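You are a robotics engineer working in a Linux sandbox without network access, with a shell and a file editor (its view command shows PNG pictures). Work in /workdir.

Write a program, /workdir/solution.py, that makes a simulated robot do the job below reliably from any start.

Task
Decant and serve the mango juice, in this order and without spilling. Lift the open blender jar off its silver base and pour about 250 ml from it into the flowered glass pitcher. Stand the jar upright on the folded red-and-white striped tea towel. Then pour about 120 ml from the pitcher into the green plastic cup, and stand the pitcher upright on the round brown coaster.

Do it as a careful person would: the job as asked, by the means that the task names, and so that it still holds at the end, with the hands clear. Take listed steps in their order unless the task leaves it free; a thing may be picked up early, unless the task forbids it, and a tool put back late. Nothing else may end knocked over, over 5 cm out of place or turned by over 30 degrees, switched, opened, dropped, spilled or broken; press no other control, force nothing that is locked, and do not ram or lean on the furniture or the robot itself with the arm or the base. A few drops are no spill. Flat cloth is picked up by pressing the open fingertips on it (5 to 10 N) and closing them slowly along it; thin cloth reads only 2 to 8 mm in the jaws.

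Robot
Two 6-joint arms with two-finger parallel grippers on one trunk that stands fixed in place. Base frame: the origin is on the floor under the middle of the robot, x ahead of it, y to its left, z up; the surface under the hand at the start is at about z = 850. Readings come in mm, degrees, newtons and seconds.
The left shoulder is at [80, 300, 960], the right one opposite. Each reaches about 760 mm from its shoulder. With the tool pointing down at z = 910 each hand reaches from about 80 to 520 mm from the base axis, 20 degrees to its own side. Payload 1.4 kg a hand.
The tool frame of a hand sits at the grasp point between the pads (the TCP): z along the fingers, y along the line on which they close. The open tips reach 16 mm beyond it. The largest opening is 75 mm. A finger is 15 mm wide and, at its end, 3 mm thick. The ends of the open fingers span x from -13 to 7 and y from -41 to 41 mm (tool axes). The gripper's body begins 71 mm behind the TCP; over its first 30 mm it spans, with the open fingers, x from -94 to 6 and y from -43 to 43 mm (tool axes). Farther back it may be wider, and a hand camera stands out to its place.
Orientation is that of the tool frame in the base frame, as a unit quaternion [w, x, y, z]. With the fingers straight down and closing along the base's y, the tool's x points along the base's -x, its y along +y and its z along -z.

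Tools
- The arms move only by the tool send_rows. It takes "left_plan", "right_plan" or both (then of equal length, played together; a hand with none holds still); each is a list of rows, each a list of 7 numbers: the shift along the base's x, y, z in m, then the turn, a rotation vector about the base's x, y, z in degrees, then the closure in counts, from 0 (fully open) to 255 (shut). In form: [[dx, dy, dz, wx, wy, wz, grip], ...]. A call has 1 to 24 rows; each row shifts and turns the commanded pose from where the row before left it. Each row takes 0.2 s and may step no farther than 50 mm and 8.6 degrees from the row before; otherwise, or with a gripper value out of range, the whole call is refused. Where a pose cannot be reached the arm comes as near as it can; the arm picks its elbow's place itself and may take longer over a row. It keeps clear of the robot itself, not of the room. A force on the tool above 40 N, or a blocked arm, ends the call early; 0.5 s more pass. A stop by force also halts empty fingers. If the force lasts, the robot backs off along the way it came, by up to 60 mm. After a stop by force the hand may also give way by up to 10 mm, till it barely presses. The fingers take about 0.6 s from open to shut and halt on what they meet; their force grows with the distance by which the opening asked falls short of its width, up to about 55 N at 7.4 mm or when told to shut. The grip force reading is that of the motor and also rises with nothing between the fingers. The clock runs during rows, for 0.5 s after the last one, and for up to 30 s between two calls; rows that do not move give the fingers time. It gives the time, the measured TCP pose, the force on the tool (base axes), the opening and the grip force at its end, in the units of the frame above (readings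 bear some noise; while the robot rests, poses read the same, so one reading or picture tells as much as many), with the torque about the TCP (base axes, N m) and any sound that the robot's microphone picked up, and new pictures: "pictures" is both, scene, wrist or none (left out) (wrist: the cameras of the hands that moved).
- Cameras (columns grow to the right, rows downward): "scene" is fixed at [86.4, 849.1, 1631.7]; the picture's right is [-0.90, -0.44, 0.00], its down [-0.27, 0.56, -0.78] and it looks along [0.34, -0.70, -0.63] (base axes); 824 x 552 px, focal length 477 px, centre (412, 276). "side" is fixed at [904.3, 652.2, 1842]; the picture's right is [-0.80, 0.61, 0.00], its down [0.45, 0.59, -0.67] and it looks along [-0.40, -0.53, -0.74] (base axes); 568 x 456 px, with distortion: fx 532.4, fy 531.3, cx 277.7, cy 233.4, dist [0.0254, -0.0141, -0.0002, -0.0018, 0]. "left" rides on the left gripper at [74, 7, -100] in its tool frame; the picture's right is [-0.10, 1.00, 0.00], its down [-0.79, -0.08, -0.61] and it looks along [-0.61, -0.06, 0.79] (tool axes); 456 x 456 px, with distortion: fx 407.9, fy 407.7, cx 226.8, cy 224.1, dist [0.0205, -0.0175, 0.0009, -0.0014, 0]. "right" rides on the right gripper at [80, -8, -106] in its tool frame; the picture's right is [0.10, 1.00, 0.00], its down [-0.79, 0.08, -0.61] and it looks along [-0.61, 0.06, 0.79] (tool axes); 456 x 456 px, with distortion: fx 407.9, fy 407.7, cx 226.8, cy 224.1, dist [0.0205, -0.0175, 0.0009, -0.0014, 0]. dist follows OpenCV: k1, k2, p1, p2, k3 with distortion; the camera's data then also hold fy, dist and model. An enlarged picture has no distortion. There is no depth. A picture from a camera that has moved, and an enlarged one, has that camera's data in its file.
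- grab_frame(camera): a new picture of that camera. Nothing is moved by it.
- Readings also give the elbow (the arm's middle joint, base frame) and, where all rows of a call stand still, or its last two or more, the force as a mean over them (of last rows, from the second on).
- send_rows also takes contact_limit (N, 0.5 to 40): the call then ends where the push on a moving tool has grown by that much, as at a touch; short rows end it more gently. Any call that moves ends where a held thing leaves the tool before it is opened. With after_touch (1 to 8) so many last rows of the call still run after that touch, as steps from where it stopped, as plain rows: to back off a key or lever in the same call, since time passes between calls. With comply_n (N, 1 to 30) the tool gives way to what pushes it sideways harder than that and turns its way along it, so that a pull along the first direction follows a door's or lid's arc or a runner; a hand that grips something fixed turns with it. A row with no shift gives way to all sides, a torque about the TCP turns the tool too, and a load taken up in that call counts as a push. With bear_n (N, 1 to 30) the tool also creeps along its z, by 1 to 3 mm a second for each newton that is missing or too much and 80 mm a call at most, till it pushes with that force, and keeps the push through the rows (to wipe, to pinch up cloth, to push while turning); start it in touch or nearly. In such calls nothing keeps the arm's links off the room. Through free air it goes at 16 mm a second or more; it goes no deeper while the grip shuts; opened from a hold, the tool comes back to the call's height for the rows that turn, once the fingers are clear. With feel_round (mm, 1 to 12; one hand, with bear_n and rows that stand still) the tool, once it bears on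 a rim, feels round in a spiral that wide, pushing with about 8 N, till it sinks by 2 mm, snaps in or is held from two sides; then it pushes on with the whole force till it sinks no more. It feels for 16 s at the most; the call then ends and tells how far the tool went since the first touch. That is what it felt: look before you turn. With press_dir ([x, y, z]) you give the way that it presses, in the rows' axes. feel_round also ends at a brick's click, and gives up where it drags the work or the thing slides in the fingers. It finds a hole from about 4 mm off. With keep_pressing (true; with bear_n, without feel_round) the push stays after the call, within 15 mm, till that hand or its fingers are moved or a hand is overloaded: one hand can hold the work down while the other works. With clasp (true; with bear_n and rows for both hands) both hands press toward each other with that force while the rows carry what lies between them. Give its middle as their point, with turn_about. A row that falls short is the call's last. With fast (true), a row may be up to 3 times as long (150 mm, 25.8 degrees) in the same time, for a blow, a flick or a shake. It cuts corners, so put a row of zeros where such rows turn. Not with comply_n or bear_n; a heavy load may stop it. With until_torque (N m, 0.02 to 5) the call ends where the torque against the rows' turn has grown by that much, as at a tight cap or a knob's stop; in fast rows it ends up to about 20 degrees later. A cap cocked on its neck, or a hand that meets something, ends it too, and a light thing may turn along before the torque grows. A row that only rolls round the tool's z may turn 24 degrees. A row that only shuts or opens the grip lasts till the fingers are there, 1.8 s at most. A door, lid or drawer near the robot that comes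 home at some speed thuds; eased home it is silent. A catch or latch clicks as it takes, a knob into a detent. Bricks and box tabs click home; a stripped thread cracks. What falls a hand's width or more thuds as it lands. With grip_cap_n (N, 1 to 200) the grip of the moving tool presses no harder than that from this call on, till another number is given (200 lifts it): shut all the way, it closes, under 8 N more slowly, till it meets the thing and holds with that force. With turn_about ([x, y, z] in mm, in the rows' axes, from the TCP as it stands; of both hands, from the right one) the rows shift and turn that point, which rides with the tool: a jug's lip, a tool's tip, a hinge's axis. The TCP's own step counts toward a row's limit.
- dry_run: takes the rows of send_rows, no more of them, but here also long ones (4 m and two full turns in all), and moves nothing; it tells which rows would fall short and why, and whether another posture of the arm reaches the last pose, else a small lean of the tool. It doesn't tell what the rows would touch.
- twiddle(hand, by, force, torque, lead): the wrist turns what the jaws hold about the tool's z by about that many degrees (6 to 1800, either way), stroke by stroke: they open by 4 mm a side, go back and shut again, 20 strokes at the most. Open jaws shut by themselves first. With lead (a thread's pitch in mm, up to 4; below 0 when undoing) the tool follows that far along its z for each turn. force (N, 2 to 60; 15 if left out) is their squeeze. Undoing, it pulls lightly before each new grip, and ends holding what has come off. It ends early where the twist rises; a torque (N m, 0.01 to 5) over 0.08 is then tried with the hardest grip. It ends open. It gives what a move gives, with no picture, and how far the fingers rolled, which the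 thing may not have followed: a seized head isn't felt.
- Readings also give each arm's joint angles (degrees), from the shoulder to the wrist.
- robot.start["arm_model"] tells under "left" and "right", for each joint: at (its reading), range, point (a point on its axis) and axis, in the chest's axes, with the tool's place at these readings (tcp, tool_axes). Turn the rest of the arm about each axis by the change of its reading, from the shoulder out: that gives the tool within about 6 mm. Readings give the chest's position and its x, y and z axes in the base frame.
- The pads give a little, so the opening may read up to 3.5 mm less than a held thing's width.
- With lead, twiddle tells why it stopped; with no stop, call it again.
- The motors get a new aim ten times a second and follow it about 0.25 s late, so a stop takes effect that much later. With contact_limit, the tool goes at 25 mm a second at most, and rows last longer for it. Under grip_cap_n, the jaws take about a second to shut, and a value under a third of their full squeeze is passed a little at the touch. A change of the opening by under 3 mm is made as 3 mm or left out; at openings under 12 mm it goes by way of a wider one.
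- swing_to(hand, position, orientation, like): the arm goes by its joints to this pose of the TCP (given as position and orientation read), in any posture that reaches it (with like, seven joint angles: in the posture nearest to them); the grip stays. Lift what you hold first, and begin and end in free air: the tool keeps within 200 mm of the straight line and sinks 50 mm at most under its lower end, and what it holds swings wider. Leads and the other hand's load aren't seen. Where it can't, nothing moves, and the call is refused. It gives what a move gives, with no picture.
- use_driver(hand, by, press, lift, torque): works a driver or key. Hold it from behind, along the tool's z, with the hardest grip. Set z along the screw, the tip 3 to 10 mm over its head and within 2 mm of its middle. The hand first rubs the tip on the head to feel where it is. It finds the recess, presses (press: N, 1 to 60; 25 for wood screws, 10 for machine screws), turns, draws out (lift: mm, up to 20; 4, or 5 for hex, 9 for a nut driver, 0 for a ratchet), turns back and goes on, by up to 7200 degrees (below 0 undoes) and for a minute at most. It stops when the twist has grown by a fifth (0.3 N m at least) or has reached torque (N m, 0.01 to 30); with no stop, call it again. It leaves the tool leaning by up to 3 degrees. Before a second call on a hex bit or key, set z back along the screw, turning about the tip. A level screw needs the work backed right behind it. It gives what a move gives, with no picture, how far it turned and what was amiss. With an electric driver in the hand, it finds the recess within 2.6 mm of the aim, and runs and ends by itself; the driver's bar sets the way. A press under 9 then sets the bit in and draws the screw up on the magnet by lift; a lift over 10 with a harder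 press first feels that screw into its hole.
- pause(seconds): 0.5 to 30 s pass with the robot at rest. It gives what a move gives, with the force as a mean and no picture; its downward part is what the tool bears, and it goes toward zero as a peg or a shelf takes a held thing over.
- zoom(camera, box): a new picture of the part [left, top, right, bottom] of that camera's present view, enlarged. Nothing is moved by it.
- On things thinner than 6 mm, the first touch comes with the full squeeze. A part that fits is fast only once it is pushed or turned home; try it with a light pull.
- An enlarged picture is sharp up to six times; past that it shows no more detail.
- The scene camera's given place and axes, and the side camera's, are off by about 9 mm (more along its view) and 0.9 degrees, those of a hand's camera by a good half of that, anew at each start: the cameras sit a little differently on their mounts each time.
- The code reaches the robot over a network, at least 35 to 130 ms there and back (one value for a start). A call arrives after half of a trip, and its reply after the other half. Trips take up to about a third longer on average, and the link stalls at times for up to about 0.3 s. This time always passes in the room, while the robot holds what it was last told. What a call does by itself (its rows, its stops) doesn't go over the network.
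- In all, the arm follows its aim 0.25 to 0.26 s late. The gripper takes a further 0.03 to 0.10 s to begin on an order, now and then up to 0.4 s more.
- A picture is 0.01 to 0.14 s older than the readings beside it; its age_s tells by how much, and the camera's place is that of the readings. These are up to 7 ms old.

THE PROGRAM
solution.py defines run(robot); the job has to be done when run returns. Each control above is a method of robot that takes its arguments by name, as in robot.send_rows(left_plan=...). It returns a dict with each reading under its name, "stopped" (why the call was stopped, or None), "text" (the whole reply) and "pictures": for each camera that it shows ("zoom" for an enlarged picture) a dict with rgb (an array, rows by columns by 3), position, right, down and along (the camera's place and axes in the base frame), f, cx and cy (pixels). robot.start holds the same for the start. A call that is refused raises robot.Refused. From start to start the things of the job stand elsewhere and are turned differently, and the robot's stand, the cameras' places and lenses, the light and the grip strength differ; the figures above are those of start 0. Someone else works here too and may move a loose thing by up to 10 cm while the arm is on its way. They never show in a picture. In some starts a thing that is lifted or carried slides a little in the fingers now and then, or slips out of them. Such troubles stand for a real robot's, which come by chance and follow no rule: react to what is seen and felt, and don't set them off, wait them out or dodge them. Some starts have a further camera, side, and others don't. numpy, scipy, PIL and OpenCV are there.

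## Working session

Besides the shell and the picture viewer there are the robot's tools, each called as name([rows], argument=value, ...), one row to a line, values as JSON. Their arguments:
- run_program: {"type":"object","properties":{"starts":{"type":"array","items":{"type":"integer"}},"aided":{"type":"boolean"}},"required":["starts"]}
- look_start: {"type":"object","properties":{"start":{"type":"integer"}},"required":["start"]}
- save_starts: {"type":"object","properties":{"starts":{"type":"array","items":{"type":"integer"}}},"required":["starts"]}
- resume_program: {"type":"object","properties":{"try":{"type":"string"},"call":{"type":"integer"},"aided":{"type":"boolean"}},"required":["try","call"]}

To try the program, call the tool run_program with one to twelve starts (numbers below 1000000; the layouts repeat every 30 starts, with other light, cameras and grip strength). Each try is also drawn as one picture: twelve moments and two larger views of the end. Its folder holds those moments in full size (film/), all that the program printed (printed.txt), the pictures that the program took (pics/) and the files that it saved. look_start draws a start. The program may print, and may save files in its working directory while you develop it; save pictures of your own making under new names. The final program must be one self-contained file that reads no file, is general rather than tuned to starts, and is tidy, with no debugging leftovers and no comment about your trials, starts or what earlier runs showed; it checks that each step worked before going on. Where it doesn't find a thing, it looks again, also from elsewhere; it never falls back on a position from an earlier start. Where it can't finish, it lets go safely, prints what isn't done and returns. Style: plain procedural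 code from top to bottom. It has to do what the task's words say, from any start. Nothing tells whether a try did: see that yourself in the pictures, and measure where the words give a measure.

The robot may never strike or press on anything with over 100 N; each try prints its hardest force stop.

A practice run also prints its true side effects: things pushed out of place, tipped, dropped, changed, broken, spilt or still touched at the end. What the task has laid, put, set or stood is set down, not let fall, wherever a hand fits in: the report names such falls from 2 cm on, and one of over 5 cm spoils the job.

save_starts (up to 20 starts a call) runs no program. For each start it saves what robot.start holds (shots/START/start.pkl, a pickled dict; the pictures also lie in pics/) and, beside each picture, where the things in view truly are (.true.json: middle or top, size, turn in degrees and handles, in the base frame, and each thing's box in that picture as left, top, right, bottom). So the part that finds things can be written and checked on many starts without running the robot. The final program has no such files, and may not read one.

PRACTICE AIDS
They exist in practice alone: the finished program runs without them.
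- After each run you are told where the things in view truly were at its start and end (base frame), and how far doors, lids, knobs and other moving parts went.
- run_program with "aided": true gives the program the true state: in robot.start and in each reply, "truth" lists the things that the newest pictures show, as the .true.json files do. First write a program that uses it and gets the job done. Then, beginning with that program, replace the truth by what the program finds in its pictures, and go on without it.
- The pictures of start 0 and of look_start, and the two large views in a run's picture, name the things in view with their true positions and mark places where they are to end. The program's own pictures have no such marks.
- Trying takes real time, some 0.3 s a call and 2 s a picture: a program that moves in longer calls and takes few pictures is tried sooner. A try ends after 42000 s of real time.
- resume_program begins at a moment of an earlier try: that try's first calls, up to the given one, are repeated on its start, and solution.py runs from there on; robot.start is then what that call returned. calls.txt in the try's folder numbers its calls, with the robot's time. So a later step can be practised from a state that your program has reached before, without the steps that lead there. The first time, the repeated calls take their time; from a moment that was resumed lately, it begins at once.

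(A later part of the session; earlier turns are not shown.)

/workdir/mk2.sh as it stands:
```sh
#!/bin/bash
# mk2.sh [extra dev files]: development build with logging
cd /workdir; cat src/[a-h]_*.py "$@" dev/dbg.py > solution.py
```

View /workdir/runs/046_start103/film.png

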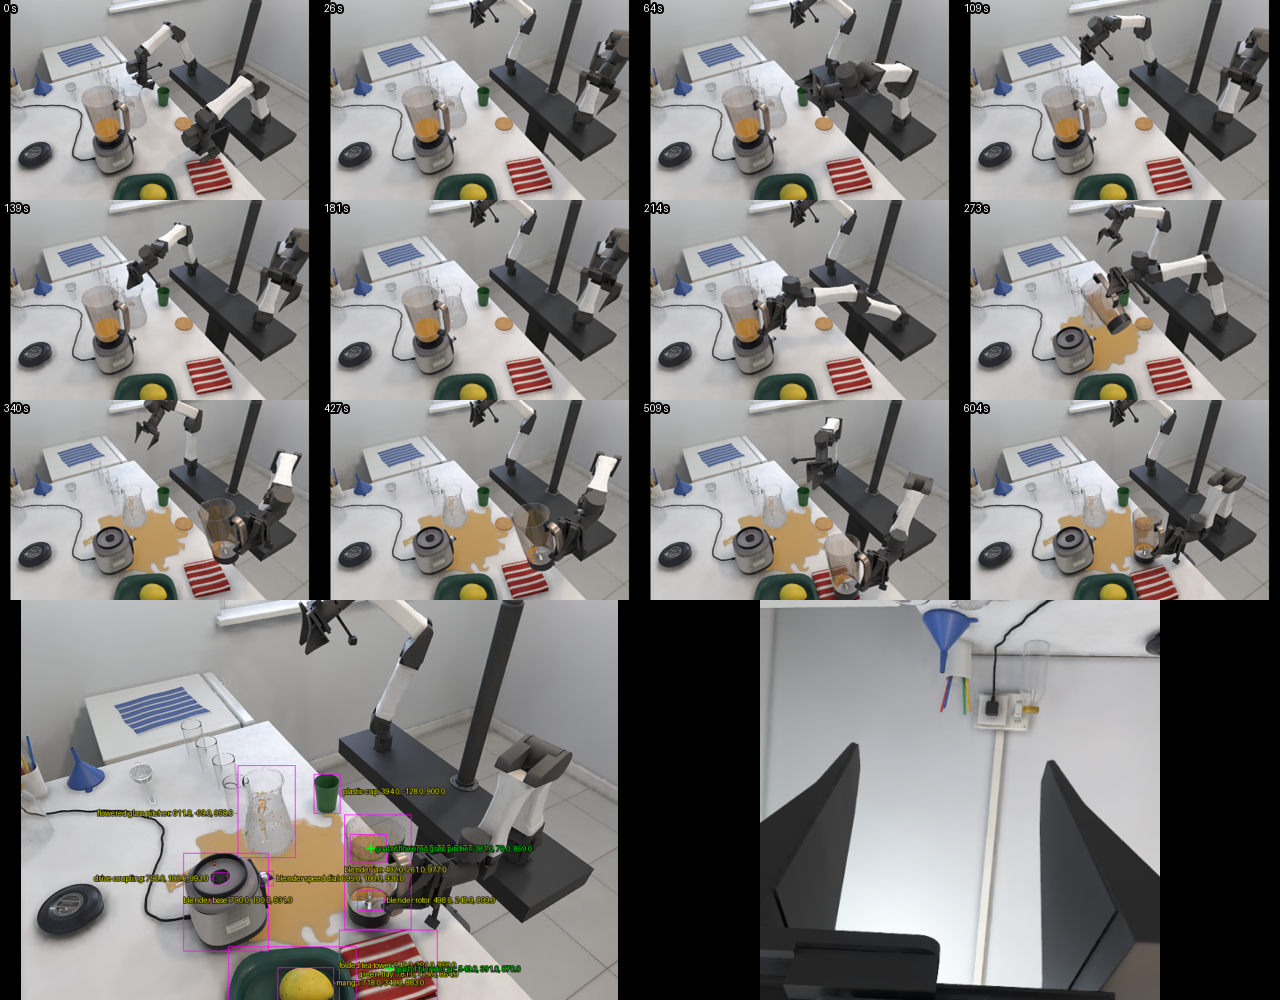

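View /workdir/runs/046_start108/film.png

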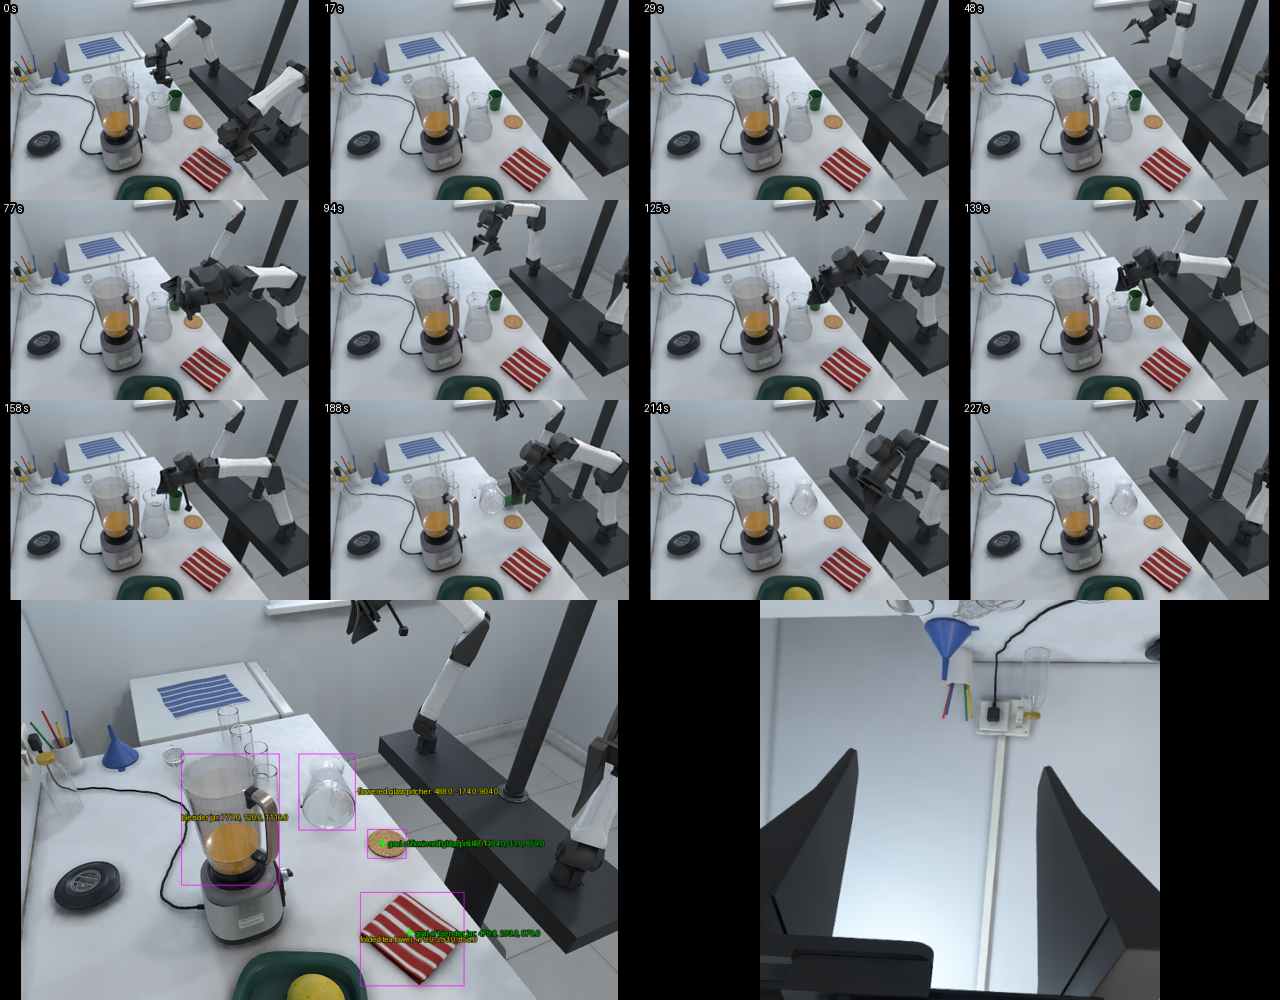

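```bash
cd /workdir; ls runs/046_start108 runs/046_start108/film; ls runs/046_start108/pics | wc -l; cut -c1-220 runs/046_start108/calls.txt | sed -n 60,135p; cat dev/callpics.py dev/last.py
```

```text
runs/046_start108:
calls.txt
film
film.png
pics
printed.txt
solution.py

runs/046_start108/film:
00_0s.png
01_17s.png
02_29s.png
03_48s.png
04_77s.png
05_94s.png
06_125s.png
07_139s.png
08_158s.png
09_188s.png
10_214s.png
11_227s.png
146
60 124.9 s zoom
61 125.0 s zoom
62 127.6 s send_rows
63 128.6 s send_rows
64 129.6 s send_rows
65 130.6 s send_rows
66 131.5 s send_rows
67 131.6 s zoom
68 131.7 s zoom
69 131.8 s zoom
70 133.6 s send_rows
71 134.6 s send_rows
72 135.5 s send_rows
73 136.5 s send_rows
74 136.6 s zoom
75 136.6 s zoom
76 136.7 s zoom
77 139.4 s send_rows
78 141.0 s send_rows
79 142.0 s send_rows
80 142.1 s zoom
81 142.1 s zoom
82 142.2 s zoom
83 144.3 s send_rows
84 144.4 s zoom
85 144.5 s zoom
86 144.6 s zoom
87 146.3 s send_rows
88 148.3 s send_rows
89 148.3 s zoom
90 151.6 s send_rows
91 153.2 s send_rows
92 154.6 s send_rows
93 156.0 s send_rows
94 157.6 s send_rows
95 157.7 s zoom
96 157.8 s zoom
97 157.8 s zoom
98 163.2 s send_rows
99 167.8 s send_rows
100 167.8 s zoom
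101 167.9 s zoom
102 168.0 s zoom
103 172.0 s send_rows
104 175.4 s send_rows
105 176.8 s send_rows
106 178.6 s send_rows
107 179.9 s send_rows
108 181.5 s send_rows
109 184.3 s send_rows
110 188.1 s send_rows
111 188.1 s zoom
112 188.2 s zoom
113 188.3 s zoom
114 193.6 s send_rows
115 197.2 s send_rows
116 197.2 s zoom
117 197.3 s zoom
118 197.4 s zoom
119 202.0 s send_rows
120 205.6 s send_rows
121 209.0 s send_rows
122 209.0 s zoom
123 209.1 s zoom
124 209.2 s zoom
125 213.7 s send_rows
126 217.0 s send_rows
127 221.4 s send_rows
128 221.5 s zoom
129 221.5 s zoom
130 221.6 s zoom
131 226.9 s send_rows
# callpics.py RUN CALL... : the pictures of these calls of an unlogged run
import sys,glob,cv2,numpy as np,json
sys.path.insert(0,'/workdir'); from mont import mont
run=sys.argv[1]; calls=[l.split() for l in open(f'{run}/calls.txt')]
pic=dict(zip([int(c[0]) for c in calls if c[3]=='zoom'],sorted(glob.glob(f'{run}/pics/*_zoom.png')))); ims=[]; W=320
for k in map(int,sys.argv[2:]):
    im=cv2.imread(pic[k]); s=W/max(im.shape[:2]); im=cv2.resize(im,None,fx=s,fy=s,interpolation=cv2.INTER_AREA); o=np.zeros((W,W,3),np.uint8); o[:im.shape[0],:im.shape[1]]=im[:W,:W]
    cv2.putText(o,f"{k} {np.round(json.load(open(pic[k][:-4]+'.json'))['position']).astype(int).tolist()}",(3,14),0,0.5,(0,0,255),1); ims.append(o)
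mont(ims,'v/m.jpg',6,W)
# last.py RUN... : the pictures in which the levels were last read (pitcher after the jar's pour, cup after the pitcher's)
import sys,glob,json,re,cv2,numpy as np
sys.path.insert(0,'/workdir'); from mont import mont
def groups(run):
    calls=[l.split() for l in open(f'{run}/calls.txt')]
    pics=sorted(f for f in glob.glob(f'{run}/pics/*_zoom.png'))
    zooms=[int(c[0]) for c in calls if c[3]=='zoom']
    assert len(zooms)==len(pics),(len(zooms),len(pics))
    pic=dict(zip(zooms,pics)); kind={int(c[0]):c[3] for c in calls}
    p=[int(c[0]) for c in calls if c[3]=='pause'][1::2]
    out=[]
    for k in p:
        g=[]; j=k+1
        while kind.get(j)=='zoom': g.append(pic[j]); j+=1
        out.append((k,g))
    return out
if __name__=='__main__':
  ims=[]
  for run in sys.argv[1:]:
    G=groups(run); ks=[k for k,_ in G]; print(run,[(k,len(g)) for k,g in G])
    cut=int(np.argmax(np.diff(ks)))
    for k,g in (G[cut],G[-1]):
        n=len(g); sel=g[-3:] if n>5 else g[-2:]+[None]
        for f in sel:
            im=cv2.imread(f) if f else np.zeros((10,10,3),np.uint8); s=300/max(im.shape[:2])
            im=cv2.resize(im,None,fx=s,fy=s,interpolation=cv2.INTER_AREA); o=np.zeros((300,300,3),np.uint8); o[:im.shape[0],:im.shape[1]]=im[:300,:300]
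            if f: cv2.putText(o,f[5:].replace('/pics/',' ')[:-9],(3,14),0,0.45,(0,0,255),1)
            ims.append(o)
  mont(ims,'v/m.jpg',6,300)
```

```bash
cd /workdir && python dev/callpics.py runs/046_start108 67 68 69 74 75 76 80 81 82 84 85 86 89 95 96 97 100 101 102 111 112 113 && cp v/m.jpg v/m108.jpg; awk '{printf "%s:%s:%s ", $1,$2,substr($4,1,2)}' runs/046_start103/calls.txt | cut -c1-4200
```

```text
1:0.1:zo 2:4.5:se 3:4.6:zo 4:4.7:zo 5:9.1:se 6:9.2:zo 7:9.3:zo 8:9.3:zo 9:9.4:zo 10:9.5:zo 11:9.5:zo 12:9.6:zo 13:9.6:zo 14:9.7:zo 15:14.4:se 16:14.4:zo 17:17.4:se 18:17.4:zo 19:19.9:se 20:20.0:zo 21:22.1:se 22:22.1:zo 23:26.5:se 24:29.6:se 25:32.5:se 26:32.5:zo 27:34.4:se 28:34.5:zo 29:36.7:se 30:36.8:zo 31:38.6:se 32:38.7:zo 33:42.9:se 34:63.6:se 35:63.6:zo 36:63.7:zo 37:63.8:zo 38:67.9:se 39:71.8:se 40:71.8:zo 41:71.9:zo 42:72.0:zo 43:75.1:se 44:79.6:se 45:79.6:zo 46:83.4:se 47:102.0:zo 48:102.1:zo 49:103.0:zo 50:103.1:zo 51:103.3:zo 52:103.4:zo 53:103.5:zo 54:103.6:zo 55:109.4:se 56:109.4:zo 57:109.5:zo 58:112.0:se 59:113.0:se 60:114.0:se 61:114.9:se 62:115.8:se 63:116.1:zo 64:116.2:zo 65:116.2:zo 66:118.1:se 67:119.0:se 68:120.0:se 69:121.0:se 70:121.0:zo 71:121.0:zo 72:121.1:zo 73:123.8:se 74:125.4:se 75:126.4:se 76:127.4:se 77:127.4:zo 78:127.5:zo 79:127.6:zo 80:129.7:se 81:129.7:zo 82:129.7:zo 83:129.8:zo 84:131.7:se 85:132.7:se 86:133.7:se 87:134.6:se 88:136.4:se 89:136.4:zo 90:138.9:se 91:140.2:se 92:141.6:se 93:142.9:se 94:144.5:se 95:144.6:zo 96:144.6:zo 97:144.7:zo 98:150.2:se 99:155.0:se 100:155.0:zo 101:155.1:zo 102:155.1:zo 103:158.9:se 104:161.9:se 105:163.2:se 106:164.6:se 107:166.1:se 108:167.7:se 109:171.3:se 110:174.4:se 111:174.4:zo 112:174.5:zo 113:174.6:zo 114:180.9:se 115:185.0:se 116:185.0:zo 117:185.1:zo 118:185.1:zo 119:187.5:se 120:187.6:zo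 121:187.6:zo 122:187.7:zo 123:192.7:se 124:193.6:se 125:194.6:se 126:195.5:se 127:195.6:zo 128:195.6:zo 129:195.7:zo 130:197.8:se 131:198.8:se 132:199.7:se 133:199.8:zo 134:201.6:se 135:203.1:se 136:204.1:se 137:205.1:se 138:205.1:zo 139:207.1:se 140:208.1:se 141:208.1:zo 142:209.1:se 143:211.1:se 144:211.1:zo 145:212.7:se 146:214.1:se 147:215.4:se 148:217.2:se 149:220.9:se 150:223.2:se 151:225.1:se 152:226.9:se 153:230.5:se 154:233.9:se 155:238.2:se 156:238.2:zo 157:238.3:zo 158:238.3:zo 159:238.4:zo 160:246.2:se 161:247.8:se 162:249.2:se 163:250.5:se 164:250.5:zo 165:250.6:zo 166:250.6:zo 167:250.7:zo 168:255.1:se 169:256.4:se 170:257.8:se 171:259.1:se 172:259.2:zo 173:259.2:zo 174:259.3:zo 175:259.4:zo 176:263.9:se 177:266.9:se 178:268.6:pa 179:271.4:se 180:273.4:pa 181:273.5:zo 182:273.6:zo 183:273.6:zo 184:273.7:zo 185:276.1:zo 186:276.2:zo 187:276.2:zo 188:279.4:se 189:282.4:se 190:282.5:zo 191:282.5:zo 192:282.6:zo 193:282.6:zo 194:286.1:se 195:286.1:zo 196:286.2:zo 197:286.2:zo 198:289.1:se 199:289.2:zo 200:289.2:zo 201:289.3:zo 202:291.3:se 203:291.4:zo 204:291.4:zo 205:291.5:zo 206:291.6:zo 207:295.8:se 208:298.8:se 209:301.6:se 210:301.6:zo 211:301.7:zo 212:301.7:zo 213:304.8:se 214:308.0:se 215:310.9:se 216:311.0:zo 217:311.0:zo 218:311.1:zo 219:311.1:zo 220:315.1:se 221:316.1:se 222:317.1:se 223:318.0:se 224:318.1:zo 225:318.1:zo 226:318.2:zo 227:318.2:zo 228:322.2:se 229:323.1:se 230:324.1:se 231:325.1:se 232:325.1:zo 233:325.1:zo 234:325.2:zo 235:325.3:zo 236:331.1:se 237:331.1:zo 238:331.2:zo 239:331.2:zo 240:331.3:zo 241:335.4:se 242:335.4:zo 243:335.5:zo 244:335.6:zo 245:335.6:zo 246:339.9:se 247:342.8:se 248:344.6:se 249:347.9:se 250:350.9:se 251:351.0:zo 252:351.0:zo 253:351.1:zo 254:351.1:zo 255:356.2:se 256:356.3:zo 257:356.3:zo 258:356.4:zo 259:356.4:zo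 260:361.1:se 261:364.1:se 262:365.9:se 263:369.2:se 264:372.4:se 265:372.5:zo 266:372.5:zo 267:372.6:zo 268:372.7:zo 269:377.1:se 270:378.1:se 271:379.0:se 272:380.0:se 273:380.0:zo 274:380.1:zo 275:380.1:zo 276:380.2:zo 277:384.0:se 278:384.9:se 279:385.9:se 280:386.9:se 281:386.9:zo 282:386.9:zo 283:387.0:zo 284:387.1:zo 285:393.7:se 286:393.8:zo 287:393.8:zo 288:393.9:zo 289:393.9:zo 290:398.3:se 291:398.3:zo 292:398.4:zo 293:398.4:zo 294:398.5:zo 295:403.0:se 296:406.2:se 297:407.9:se 298:411.3:se 299:414.5:se 300:414.6:zo 301:414.6:zo 302:414.6:zo 303:414.7:zo 304:419.6:se 305:419.7:zo 306:419.7:zo 307:419.8:zo 308:419.8:zo 309:424.1:se 310:427.3:se 311:429.1:se 312:434.1:se 313:434.1:zo 314:434.2:zo 315:434.2:zo 316:434.3:zo 317:438.4:se 318:439.3:se 319:440.3:se 320:441.2:se 321:441.3:zo 322:441.3:zo 323:441.4:zo 324:441.4:zo 325:446.6:se 326:447.5:se 327:448.5:se 328:449.4:se 329:449.5:zo 330:449.5:zo 331:449.6:zo 332:449.6:zo 333:455.8:se 334:455.8:zo 335:455.9:zo 336:455.9:zo 
```

View /workdir/v/m108.jpg

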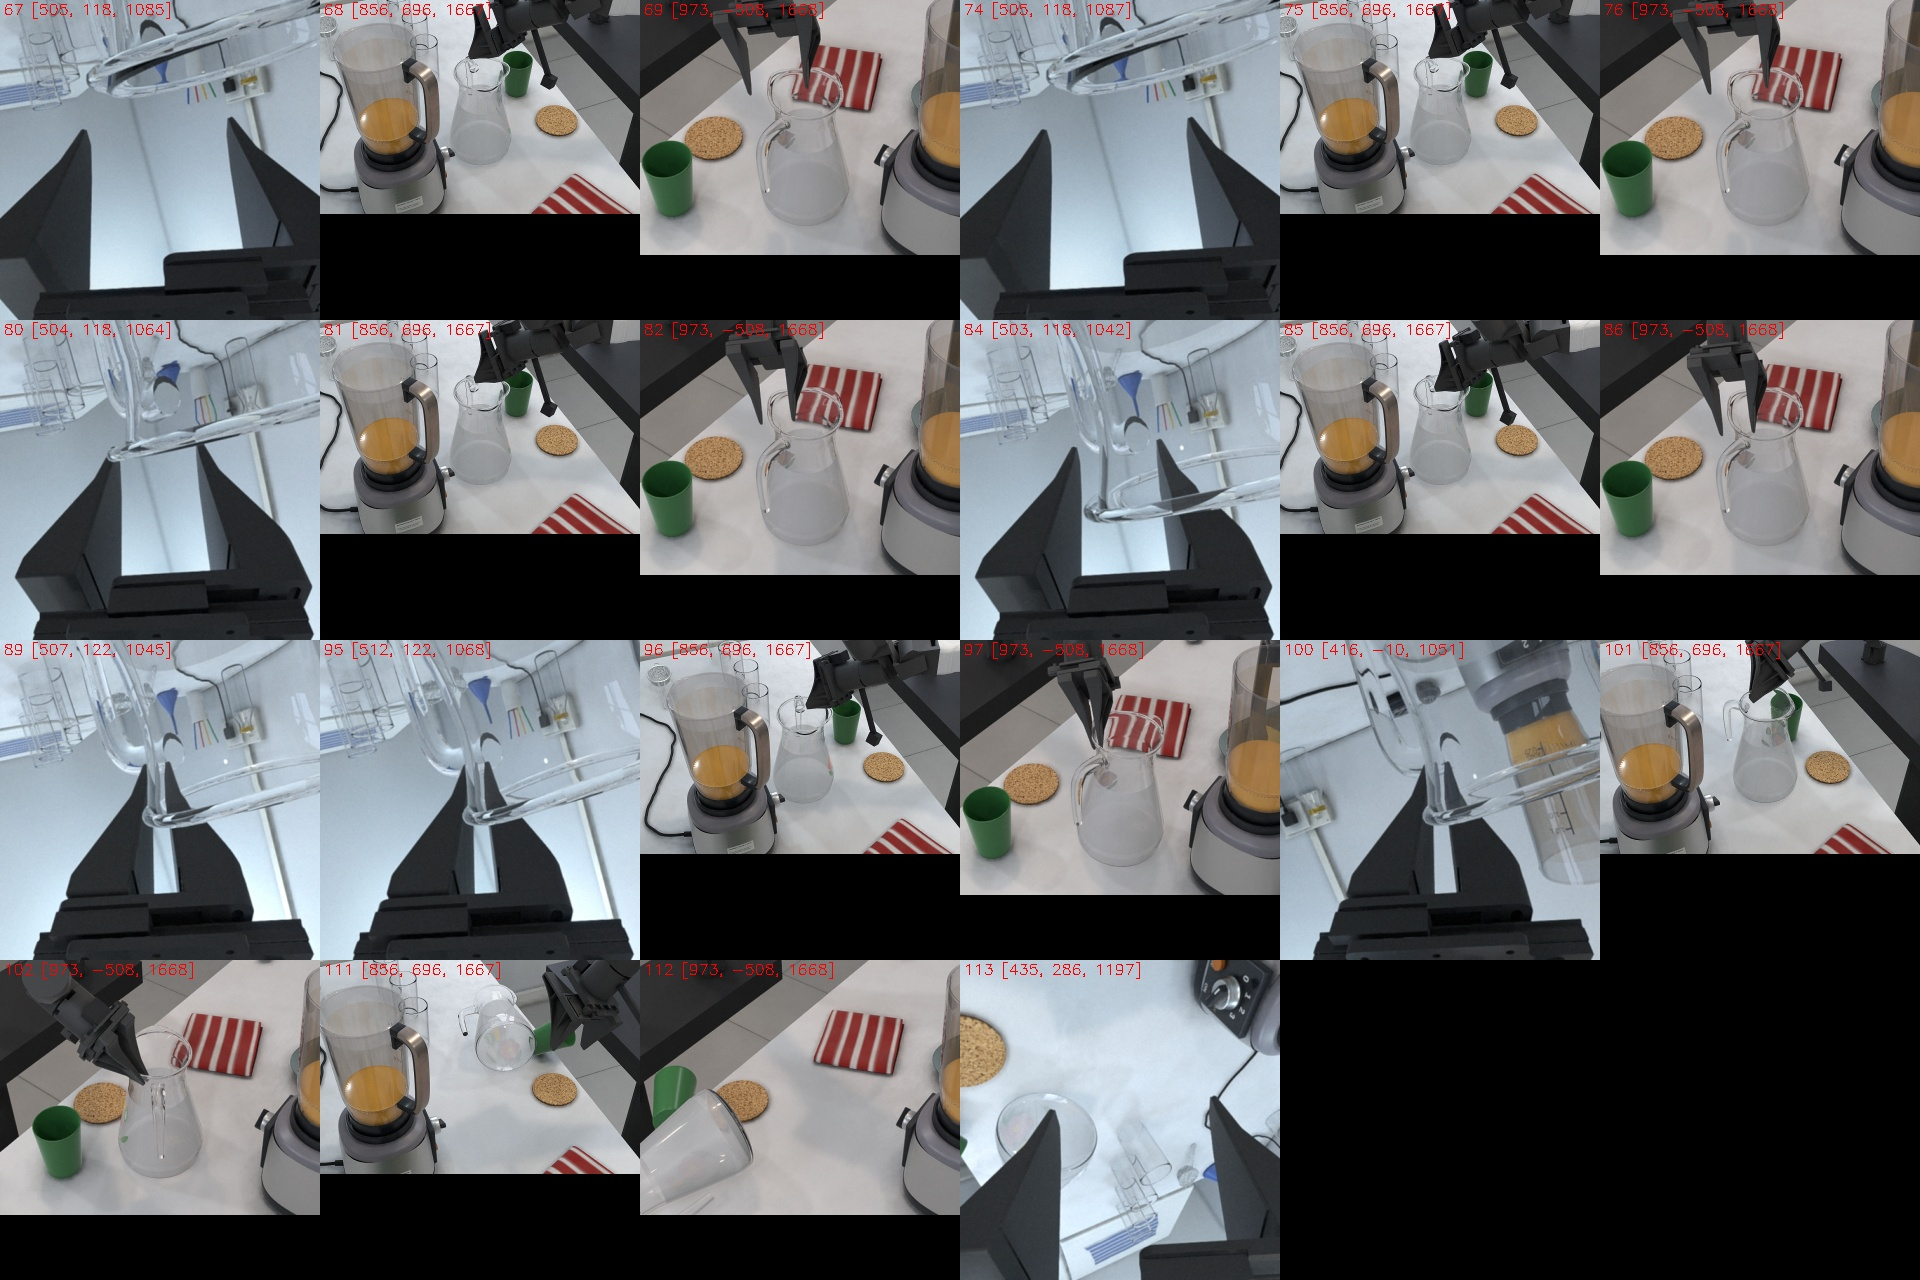

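save_starts(starts=[103,108])

```text
shots/103: start.pkl, pics/000_scene.true.json, pics/000_right.true.json, pics/000_left.true.json, pics/000_side.true.json
shots/108: start.pkl, pics/000_scene.true.json, pics/000_right.true.json, pics/000_left.true.json, pics/000_side.true.json
```

```bash
cd /workdir && python dev/callpics.py runs/046_start103 127 133 138 141 144 156 157 158 159 164 165 166 167 172 173 174 175 181 182 183 184 185 186 187 && cp v/m.jpg v/m103.jpg; cat dev/dbg.py; cat dg.sh
```

```text
# ======== development wrapper
import pickle, copy, time, io, traceback, builtins
from scipy.optimize import least_squares
NAMES={'jar':'blender jar','pitcher':'flowered glass pitcher','cup':'plastic cup','coaster':'coaster','towel':'folded tea towel'}
OBJ={'jar':([24,0,116],[104.8,0,150]),'pitcher':([16.5,0,108],[90.5,0,140])}
D={'truth':{},'fresh':{},'log':[],'out':io.StringIO(),'calls':0,'pics':0,'t':0,'depth':0}
def dprint(*a): builtins.print(f"[{D['calls']} t{D['t']:.0f}]"+' '*D['depth'],*a,file=D['out'])
def pose_of_truth(name,t):
    if name not in OBJ: return upright([*t['centre'][:2],850],t['yaw'])
    c,hd=[np.array(x,float) for x in OBJ[name]]; d=np.array(t['handles'][0])-t['centre']
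    if t['tilt']==0:
        T=upright([0,0,0],t['yaw']); T[:3,3]=t['centre']-T[:3,:3]@c; T[2,3]=t['foot_top_z'][0]; return T
    best=None
    for ti in (t['tilt'],-t['tilt']):
      for dy in((0,) if abs(ti)<60 else (0,90,180,270)):
        R0=turn('z',t['yaw']+dy)@turn('y',-ti)
        def f(v):
            R=nudge(R0,np.r_[0,0,0,v])[:3,:3]
            return np.r_[R@(hd-c)-d,(np.degrees(np.arccos(R[2,2]))-t['tilt'])*1.5,100*(R[:2,0]-np.hypot(*R[:2,0])*turn('z',t['yaw'])[:2,0])]
        s=least_squares(f,np.zeros(3)+.5)
        if best is None or s.cost<best[0]: best=(s.cost,nudge(R0,np.r_[0,0,0,s.x]))
    T=best[1]; T[:3,3]=t['centre']-T[:3,:3]@c
    return T
def err_of(name):
    t=D['truth'].get(NAMES.get(name))
    if not t or name not in OBJ: return ''
    A,B=pose_of_truth(name,t),located(name); lip=carry(B,[LIP[name]])[0]-carry(A,[LIP[name]])[0]; h=S['parent'][name]
    return f"ERR lip {lip.round().astype(int).tolist()} tilt {tilt_of(B)-tilt_of(A):+.1f}" if h else f"ERR {(place(B)-place(A)).round().astype(int).tolist()}"
def snapshot(): return copy.deepcopy({k:v for k,v in S.items() if k not in('robot','lens','random')})
class Spy:
    def __init__(s,robot): s.r=robot; s.start=robot.start; s.Refused=robot.Refused
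    def __getattr__(s,m):
        def call(**kw):
            t1=time.time(); r=getattr(s.r,m)(**kw); t1=time.time()-t1; D['calls']+=1; D['t']=r.get('time_s',D['t'])
            e={'call':D['calls'],'real':t1,'m':m,'t':D['t'],'stack':[f.name for f in traceback.extract_stack()[:-1] if f.name in globals()],'reply':{k:v for k,v in r.items() if k not in('text','pictures','arm_model')}}
            if m=='zoom':
                D['pics']+=1; p=dict(r['pictures']['zoom']); p['png']=cv2.imencode('.png',p.pop('rgb'))[1]; e.update(view=p,camera=kw['camera'],S=snapshot())
            else:
                e['arms']={h:{k:S[h][k] for k in('aim','command','load','trim','holds')} for h in HANDS}; e['kw']=kw
                e['held']={h:S['pose'][S[h]['holds']] for h in HANDS if S[h]['holds']}; e['off']={h:S['pose'][h] for h in HANDS}
                for h in e['held']:
                    if r[h+'_grip_force']<30 or abs(r[h+'_gripper_width']-S[h]['width'])>0.5: dprint('GRIP',h,r[h+'_gripper_width'],r[h+'_grip_force'])
                if r.get('stopped'): dprint('STOP',r['text'][:300])
                elif 'ound' in r.get('text',''): dprint('SOUND',[l for l in r['text'].splitlines() if 'ound' in l])
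            D['truth'].update({t['name']:t for t in r.get('truth') or []}); D['log'].append(e); return r
        return call
def fmt(r):
    if isinstance(r,(float,np.floating)): return f'{r:.1f}'
    if isinstance(r,(str,int,bool,np.bool_)): return str(r)
    return ''
def traced(f):
    def g(*a,**k):
        dprint('>',f.__name__,*filter(None,map(fmt,a))); D['depth']+=1
        try: r=f(*a,**k)
        except Exception as x: dprint('<!',f.__name__,repr(x)[:200]); raise
        finally: D['depth']-=1
        if isinstance(r,(bool,np.bool_)) and not r: dprint('<',f.__name__,r)
        return r
    return g
for _n in 'unsettle seek_level raise_clear check_hold find_in_jaws reach_grasp grip_and_lift let_go shift_pitcher inspect pick_up pour stand survey approach regain put_aside find_again tip watch_pour'.split():
    if _n in globals(): globals()[_n]=traced(globals()[_n])
def wrap(f):
    old=globals()[f.__name__[2:]]; globals()[f.__name__[2:]]=lambda *a,**k: f(old,*a,**k)
@wrap
def w_take_fit(f,fit):
    r=f(fit); D.setdefault('sc',[]).append(f"{fit['score']:.0f}"); return r
@wrap
def w_recognised(f,name,views):
    a=located(name); D['sc']=[]; r=f(name,views); d=between(a,located(name)); h=S['parent'][name]
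    dprint('  see',name,'held' if h else '',' '.join(v['camera'][:2]+s for v,s in zip(views,D['sc'])),'' if r else 'UNSEEN',f"d{size(d[:3]):.0f}/{size(d[3:]):.1f}",'BIG' if size(d[:3])>12 or size(d[3:])>5 and name in HANDLE else '',f"tilt {tilt_of(located(name)):.1f} w{S[h]['width']} slid {Rotation.from_matrix((S['pose'][name]@S[h]['grasp'])[:3,:3]).as_euler('YZX',degrees=True).round().astype(int).tolist()}" if h else '',err_of(name)); return r
@wrap
def w_candidates(f,name,*a):
    r=f(name,*a); dprint('  cand',name,[(round(s),*p[:2].round().astype(int).tolist()) for s,p in r[:6]]); return r
@wrap
def w_find_handle(f,name,*a):
    r=f(name,*a); dprint('  handle',name,r,round(yaw_of(located(name))),place(located(name)).round()); return r
@wrap
def w_level_in(f,v,name):
    r=f(v,name); ray=unit(place(located(v['camera']+' camera')-located(name))); dprint('  level',name,v['camera'],f"L{r[0]:.1f} c{r[1]:.2f} lo{r[2]:.0f} el{np.degrees(np.arcsin(ray[2])):.0f} V{volume_under(name,r[0]):.0f}"); return r
@wrap
def w_take_level(f,name,into,*a):
    p=S['juice'][into]; r=f(name,into,*a); dprint(f"  POURED {into} model {p:.0f} -> {S['juice'][into]:.0f} {'' if r else 'UNSHOWN'} sd {S['doubt']**.5:.0f} left {S['juice'][name]:.0f}"); return r
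@wrap
def w_pour_once(f,*a):
    r=f(*a); dprint(f"  LATE {S['late']:.1f} reserve {S['reserve']:.0f} go {r[1]}"); return r
@wrap
def w_move_to_look(f,*a):
    r=f(*a)
    if not r: dprint('  NO VIEWPOINT',a[0])
    return r
@wrap
def w_run(f,robot):
    t0=time.process_time(); t1=time.time()
    try: f(Spy(robot))
    except Exception: dprint(traceback.format_exc()); raise
    finally:
        dprint('cpu',round(time.process_time()-t0),'real',round(time.time()-t1),'pics',D['pics'],{k:round(v) for k,v in S['juice'].items()})
        if not D.get('replay'):
            b=pickle.dumps({'log':D['log'],'start':{k:v for k,v in robot.start.items()},'lens':{c:{k:v for k,v in l.items() if k!='rgb'} for c,l in S['lens'].items()}}); open('out.txt','w').write(D['out'].getvalue())
            for k in range(0,len(b),30000000): open(f'log.{k//30000000:02d}','wb').write(b[k:k+30000000])
@wrap
def w_choose_shift(f,*a):
    r=f(*a); r and dprint('  SHIFT',r[0],'grasp',place(r[1]).round(),'from',place(located('pitcher')).round(),round(yaw_of(located('pitcher'))),'to',place(r[2]).round(),round(yaw_of(r[2]))); return r
@wrap
def w_choose_grasp(f,name,*a):
    r=f(name,*a); dprint('  GRASP',name,r[0],f'{r[2]:.1f}',place(r[1]).round(),r[1][:3,2].round(2).tolist(),'ignoring' if len(a)>1 else ''); return r
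#!/bin/bash
for r in "$@"; do echo "== $r"; grep -E "POURED|LATE|<|STOP|SOUND|unsettle|NO VIEW|cpu|put_aside|regain|shift_pitcher|seek|Traceback" $r/out.txt | grep -v -E "find_again False|find_in_jaws False" | sed -E 's/ +/ /g' | awk '/LATE/{sub(/.*LATE/,"   late"); print last $0; last=""; next} {if(last)print last; last=$0} END{if(last)print last}'; done
```

View /workdir/v/m103.jpg

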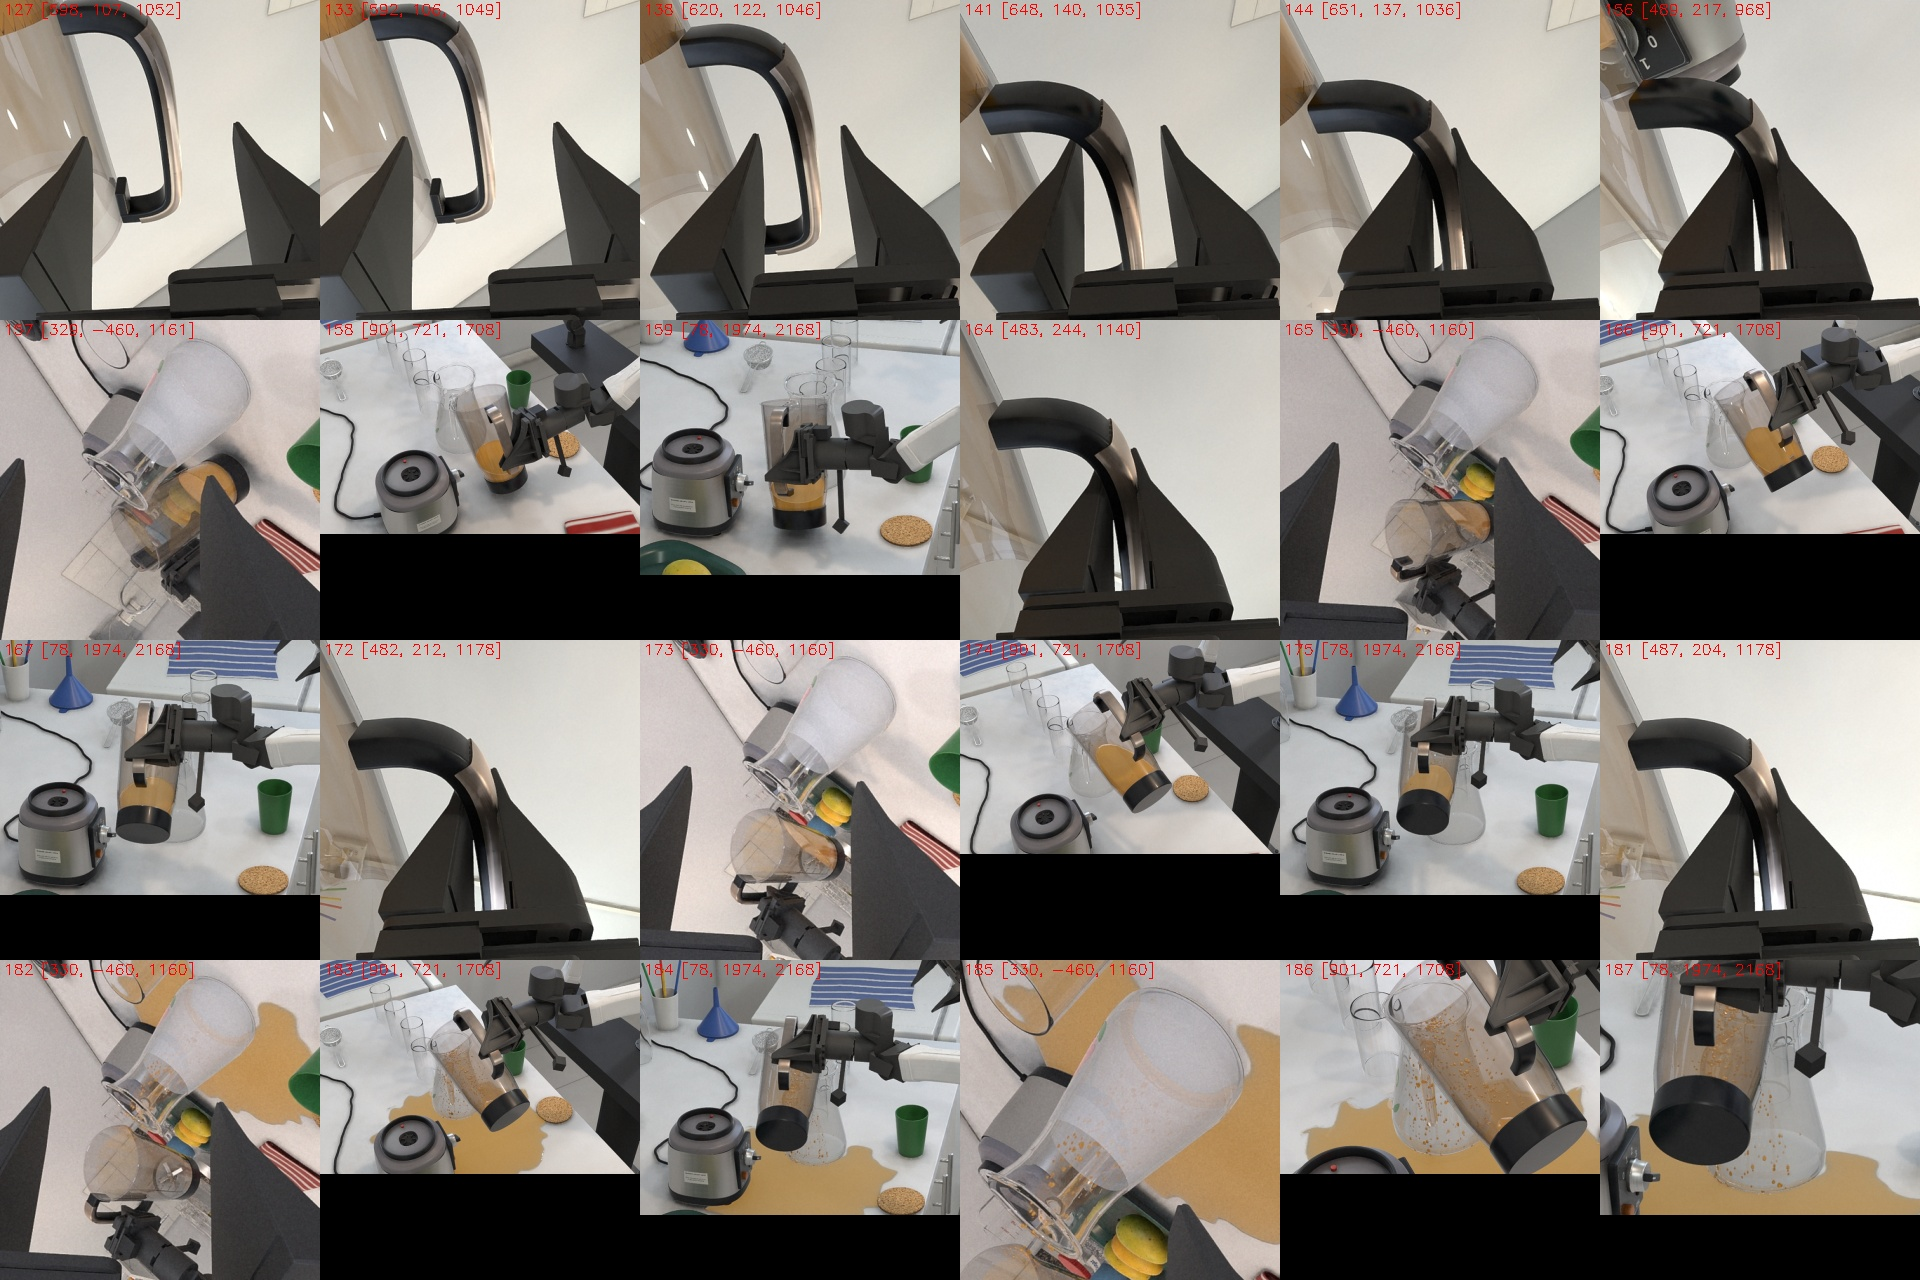

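```bash
cd /workdir && ./mk2.sh
```

```text
(no output)
```

run_program(starts=[103,108], aided=true)

```text
start 103: the program ran to its end; ended at 398 s after 250 calls; force stops 4, the hardest at 40 N; side effects: none; picture: runs/048_start103/film.png
truly, at the start (base frame, mm): blender jar middle [777.0, 120.0, 1116.0], turned 123.0 degrees; flowered glass pitcher middle [619.0, -86.0, 958.0], turned 2.0 degrees; folded tea towel middle [462.0, 382.0, 858.0], turned -109.0 degrees; plastic cup middle [394.0, -128.0, 900.0], turned -125.0 degrees; coaster middle [381.0, 76.0, 853.0], turned 83.0 degrees; drinking glass middle [625.0, -350.0, 912.0], turned -70.0 degrees; drinking glass middle [635.0, -230.0, 912.0], turned -90.0 degrees; drinking glass middle [640.0, -470.0, 912.0], turned -50.0 degrees; mango middle [718.0, 348.0, 883.0], turned -28.0 degrees; blender speed dial middle [695.0, 100.0, 936.0], turned to 0.0 degrees (shut 0.0, open 120.0); top counter drawer middle [563.0, 590.0, 735.0], slid to 0.0 (shut 0.0, open 475.0); spoon middle [390.0, 700.0, 859.0], turned -90.0 degrees; mango middle [750.0, 427.0, 884.0], turned -20.0 degrees; drinking glass middle [650.0, -600.0, 912.0], turned -30.0 degrees; green tray middle [781.0, 414.0, 864.0], turned -115.0 degrees; right counter cupboard door middle [364.0, -443.0, 485.0], turned to 0.0 degrees (shut 0.0, open 108.0)
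truly, at the end (base frame, mm): blender jar middle [476.0, 401.0, 983.0], turned 58.0 degrees; flowered glass pitcher middle [631.0, -69.0, 958.0], turned 34.0 degrees; folded tea towel middle [462.0, 378.0, 858.0], turned -108.0 degrees; plastic cup middle [394.0, -128.0, 900.0], turned -125.0 degrees; coaster middle [381.0, 76.0, 853.0], turned 83.0 degrees; blender rotor middle [463.0, 381.0, 907.0], turned to -1.3 degrees (shut 0.0, open 360.0)
truly, parts that move: blender speed dial turns from 0 (shut) to 120 (open) degrees: 0 at the start, 0 to 0.1 on the way, 0 at the end; top counter drawer slides from 0 (shut) to 475 (open) mm: 0 at the start, 0 to 0 on the way, 0 at the end; right counter cupboard door turns from 0 (shut) to 108 (open) degrees: 0 at the start, 0 to 0 on the way, 0 at the end; pulse button slides from 0 (shut) to 3 (open) mm: -0 at the start, -0 to -0 on the way, -0 at the end; blender rotor turns from 0 (shut) to 360 (open) degrees: -1.3 at the start, -1.3 to -1.3 on the way, -1.3 at the end; drive coupling turns from 0 (shut) to 360 (open) degrees: -0 at the start, -0 to -0 on the way, -0 at the end; safety pin slides from 0 (shut) to 5 (open) mm: -0 at the start, -0 to -0 on the way, -0 at the end
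Stopped: the place is out of reach or too crowded. Not done: pour from the jar into the pitcher; stand the jar on the towel; pour from the pitcher into the cup; stand the pitcher on the coaster.

start 108: the program ran to its end; ended at 600 s after 443 calls; force stops 0; side effects: none; picture: runs/048_start108/film.png
truly, at the start (base frame, mm): blender jar middle [777.0, 120.0, 1116.0], turned 123.0 degrees; flowered glass pitcher middle [589.0, 16.0, 958.0], turned -95.0 degrees; folded tea towel middle [479.0, 293.0, 858.0], turned -158.0 degrees; plastic cup middle [436.0, -104.0, 900.0], turned 144.0 degrees; coaster middle [394.0, 33.0, 853.0], turned -14.0 degrees; drinking glass middle [625.0, -350.0, 912.0], turned -70.0 degrees; drinking glass middle [635.0, -230.0, 912.0], turned -90.0 degrees; drinking glass middle [640.0, -470.0, 912.0], turned -50.0 degrees; spoon middle [390.0, 700.0, 859.0], turned -90.0 degrees; drinking glass middle [650.0, -600.0, 912.0], turned -30.0 degrees; top counter drawer middle [563.0, 590.0, 735.0], slid to 0.0 (shut 0.0, open 475.0); mango middle [718.0, 348.0, 883.0], turned -28.0 degrees; blender speed dial middle [695.0, 100.0, 936.0], turned to 0.0 degrees (shut 0.0, open 120.0)
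truly, at the end (base frame, mm): blender jar middle [492.0, 313.0, 983.0], turned 59.0 degrees; flowered glass pitcher middle [407.0, 37.0, 964.0], turned 14.0 degrees; folded tea towel middle [479.0, 292.0, 858.0], turned -158.0 degrees; plastic cup middle [436.0, -104.0, 900.0], turned 144.0 degrees; coaster middle [394.0, 33.0, 853.0], turned -14.0 degrees; blender rotor middle [480.0, 292.0, 907.0], turned to -1.3 degrees (shut 0.0, open 360.0)
truly, parts that move: top counter drawer slides from 0 (shut) to 475 (open) mm: 0 at the start, 0 to 0 on the way, 0 at the end; blender speed dial turns from 0 (shut) to 120 (open) degrees: 0 at the start, 0 to 0 on the way, 0 at the end; pulse button slides from 0 (shut) to 3 (open) mm: -0 at the start, -0 to -0 on the way, -0 at the end; blender rotor turns from 0 (shut) to 360 (open) degrees: -1.3 at the start, -1.3 to -1.3 on the way, -1.3 at the end; drive coupling turns from 0 (shut) to 360 (open) degrees: 0 at the start, 0 to 0 on the way, 0 at the end; safety pin slides from 0 (shut) to 5 (open) mm: -0 at the start, -0 to -0 on the way, -0 at the end
The pitcher got about 237 ml, and the jar stands on the towel.
The cup got about 114 ml, and the pitcher stands on the coaster.
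```

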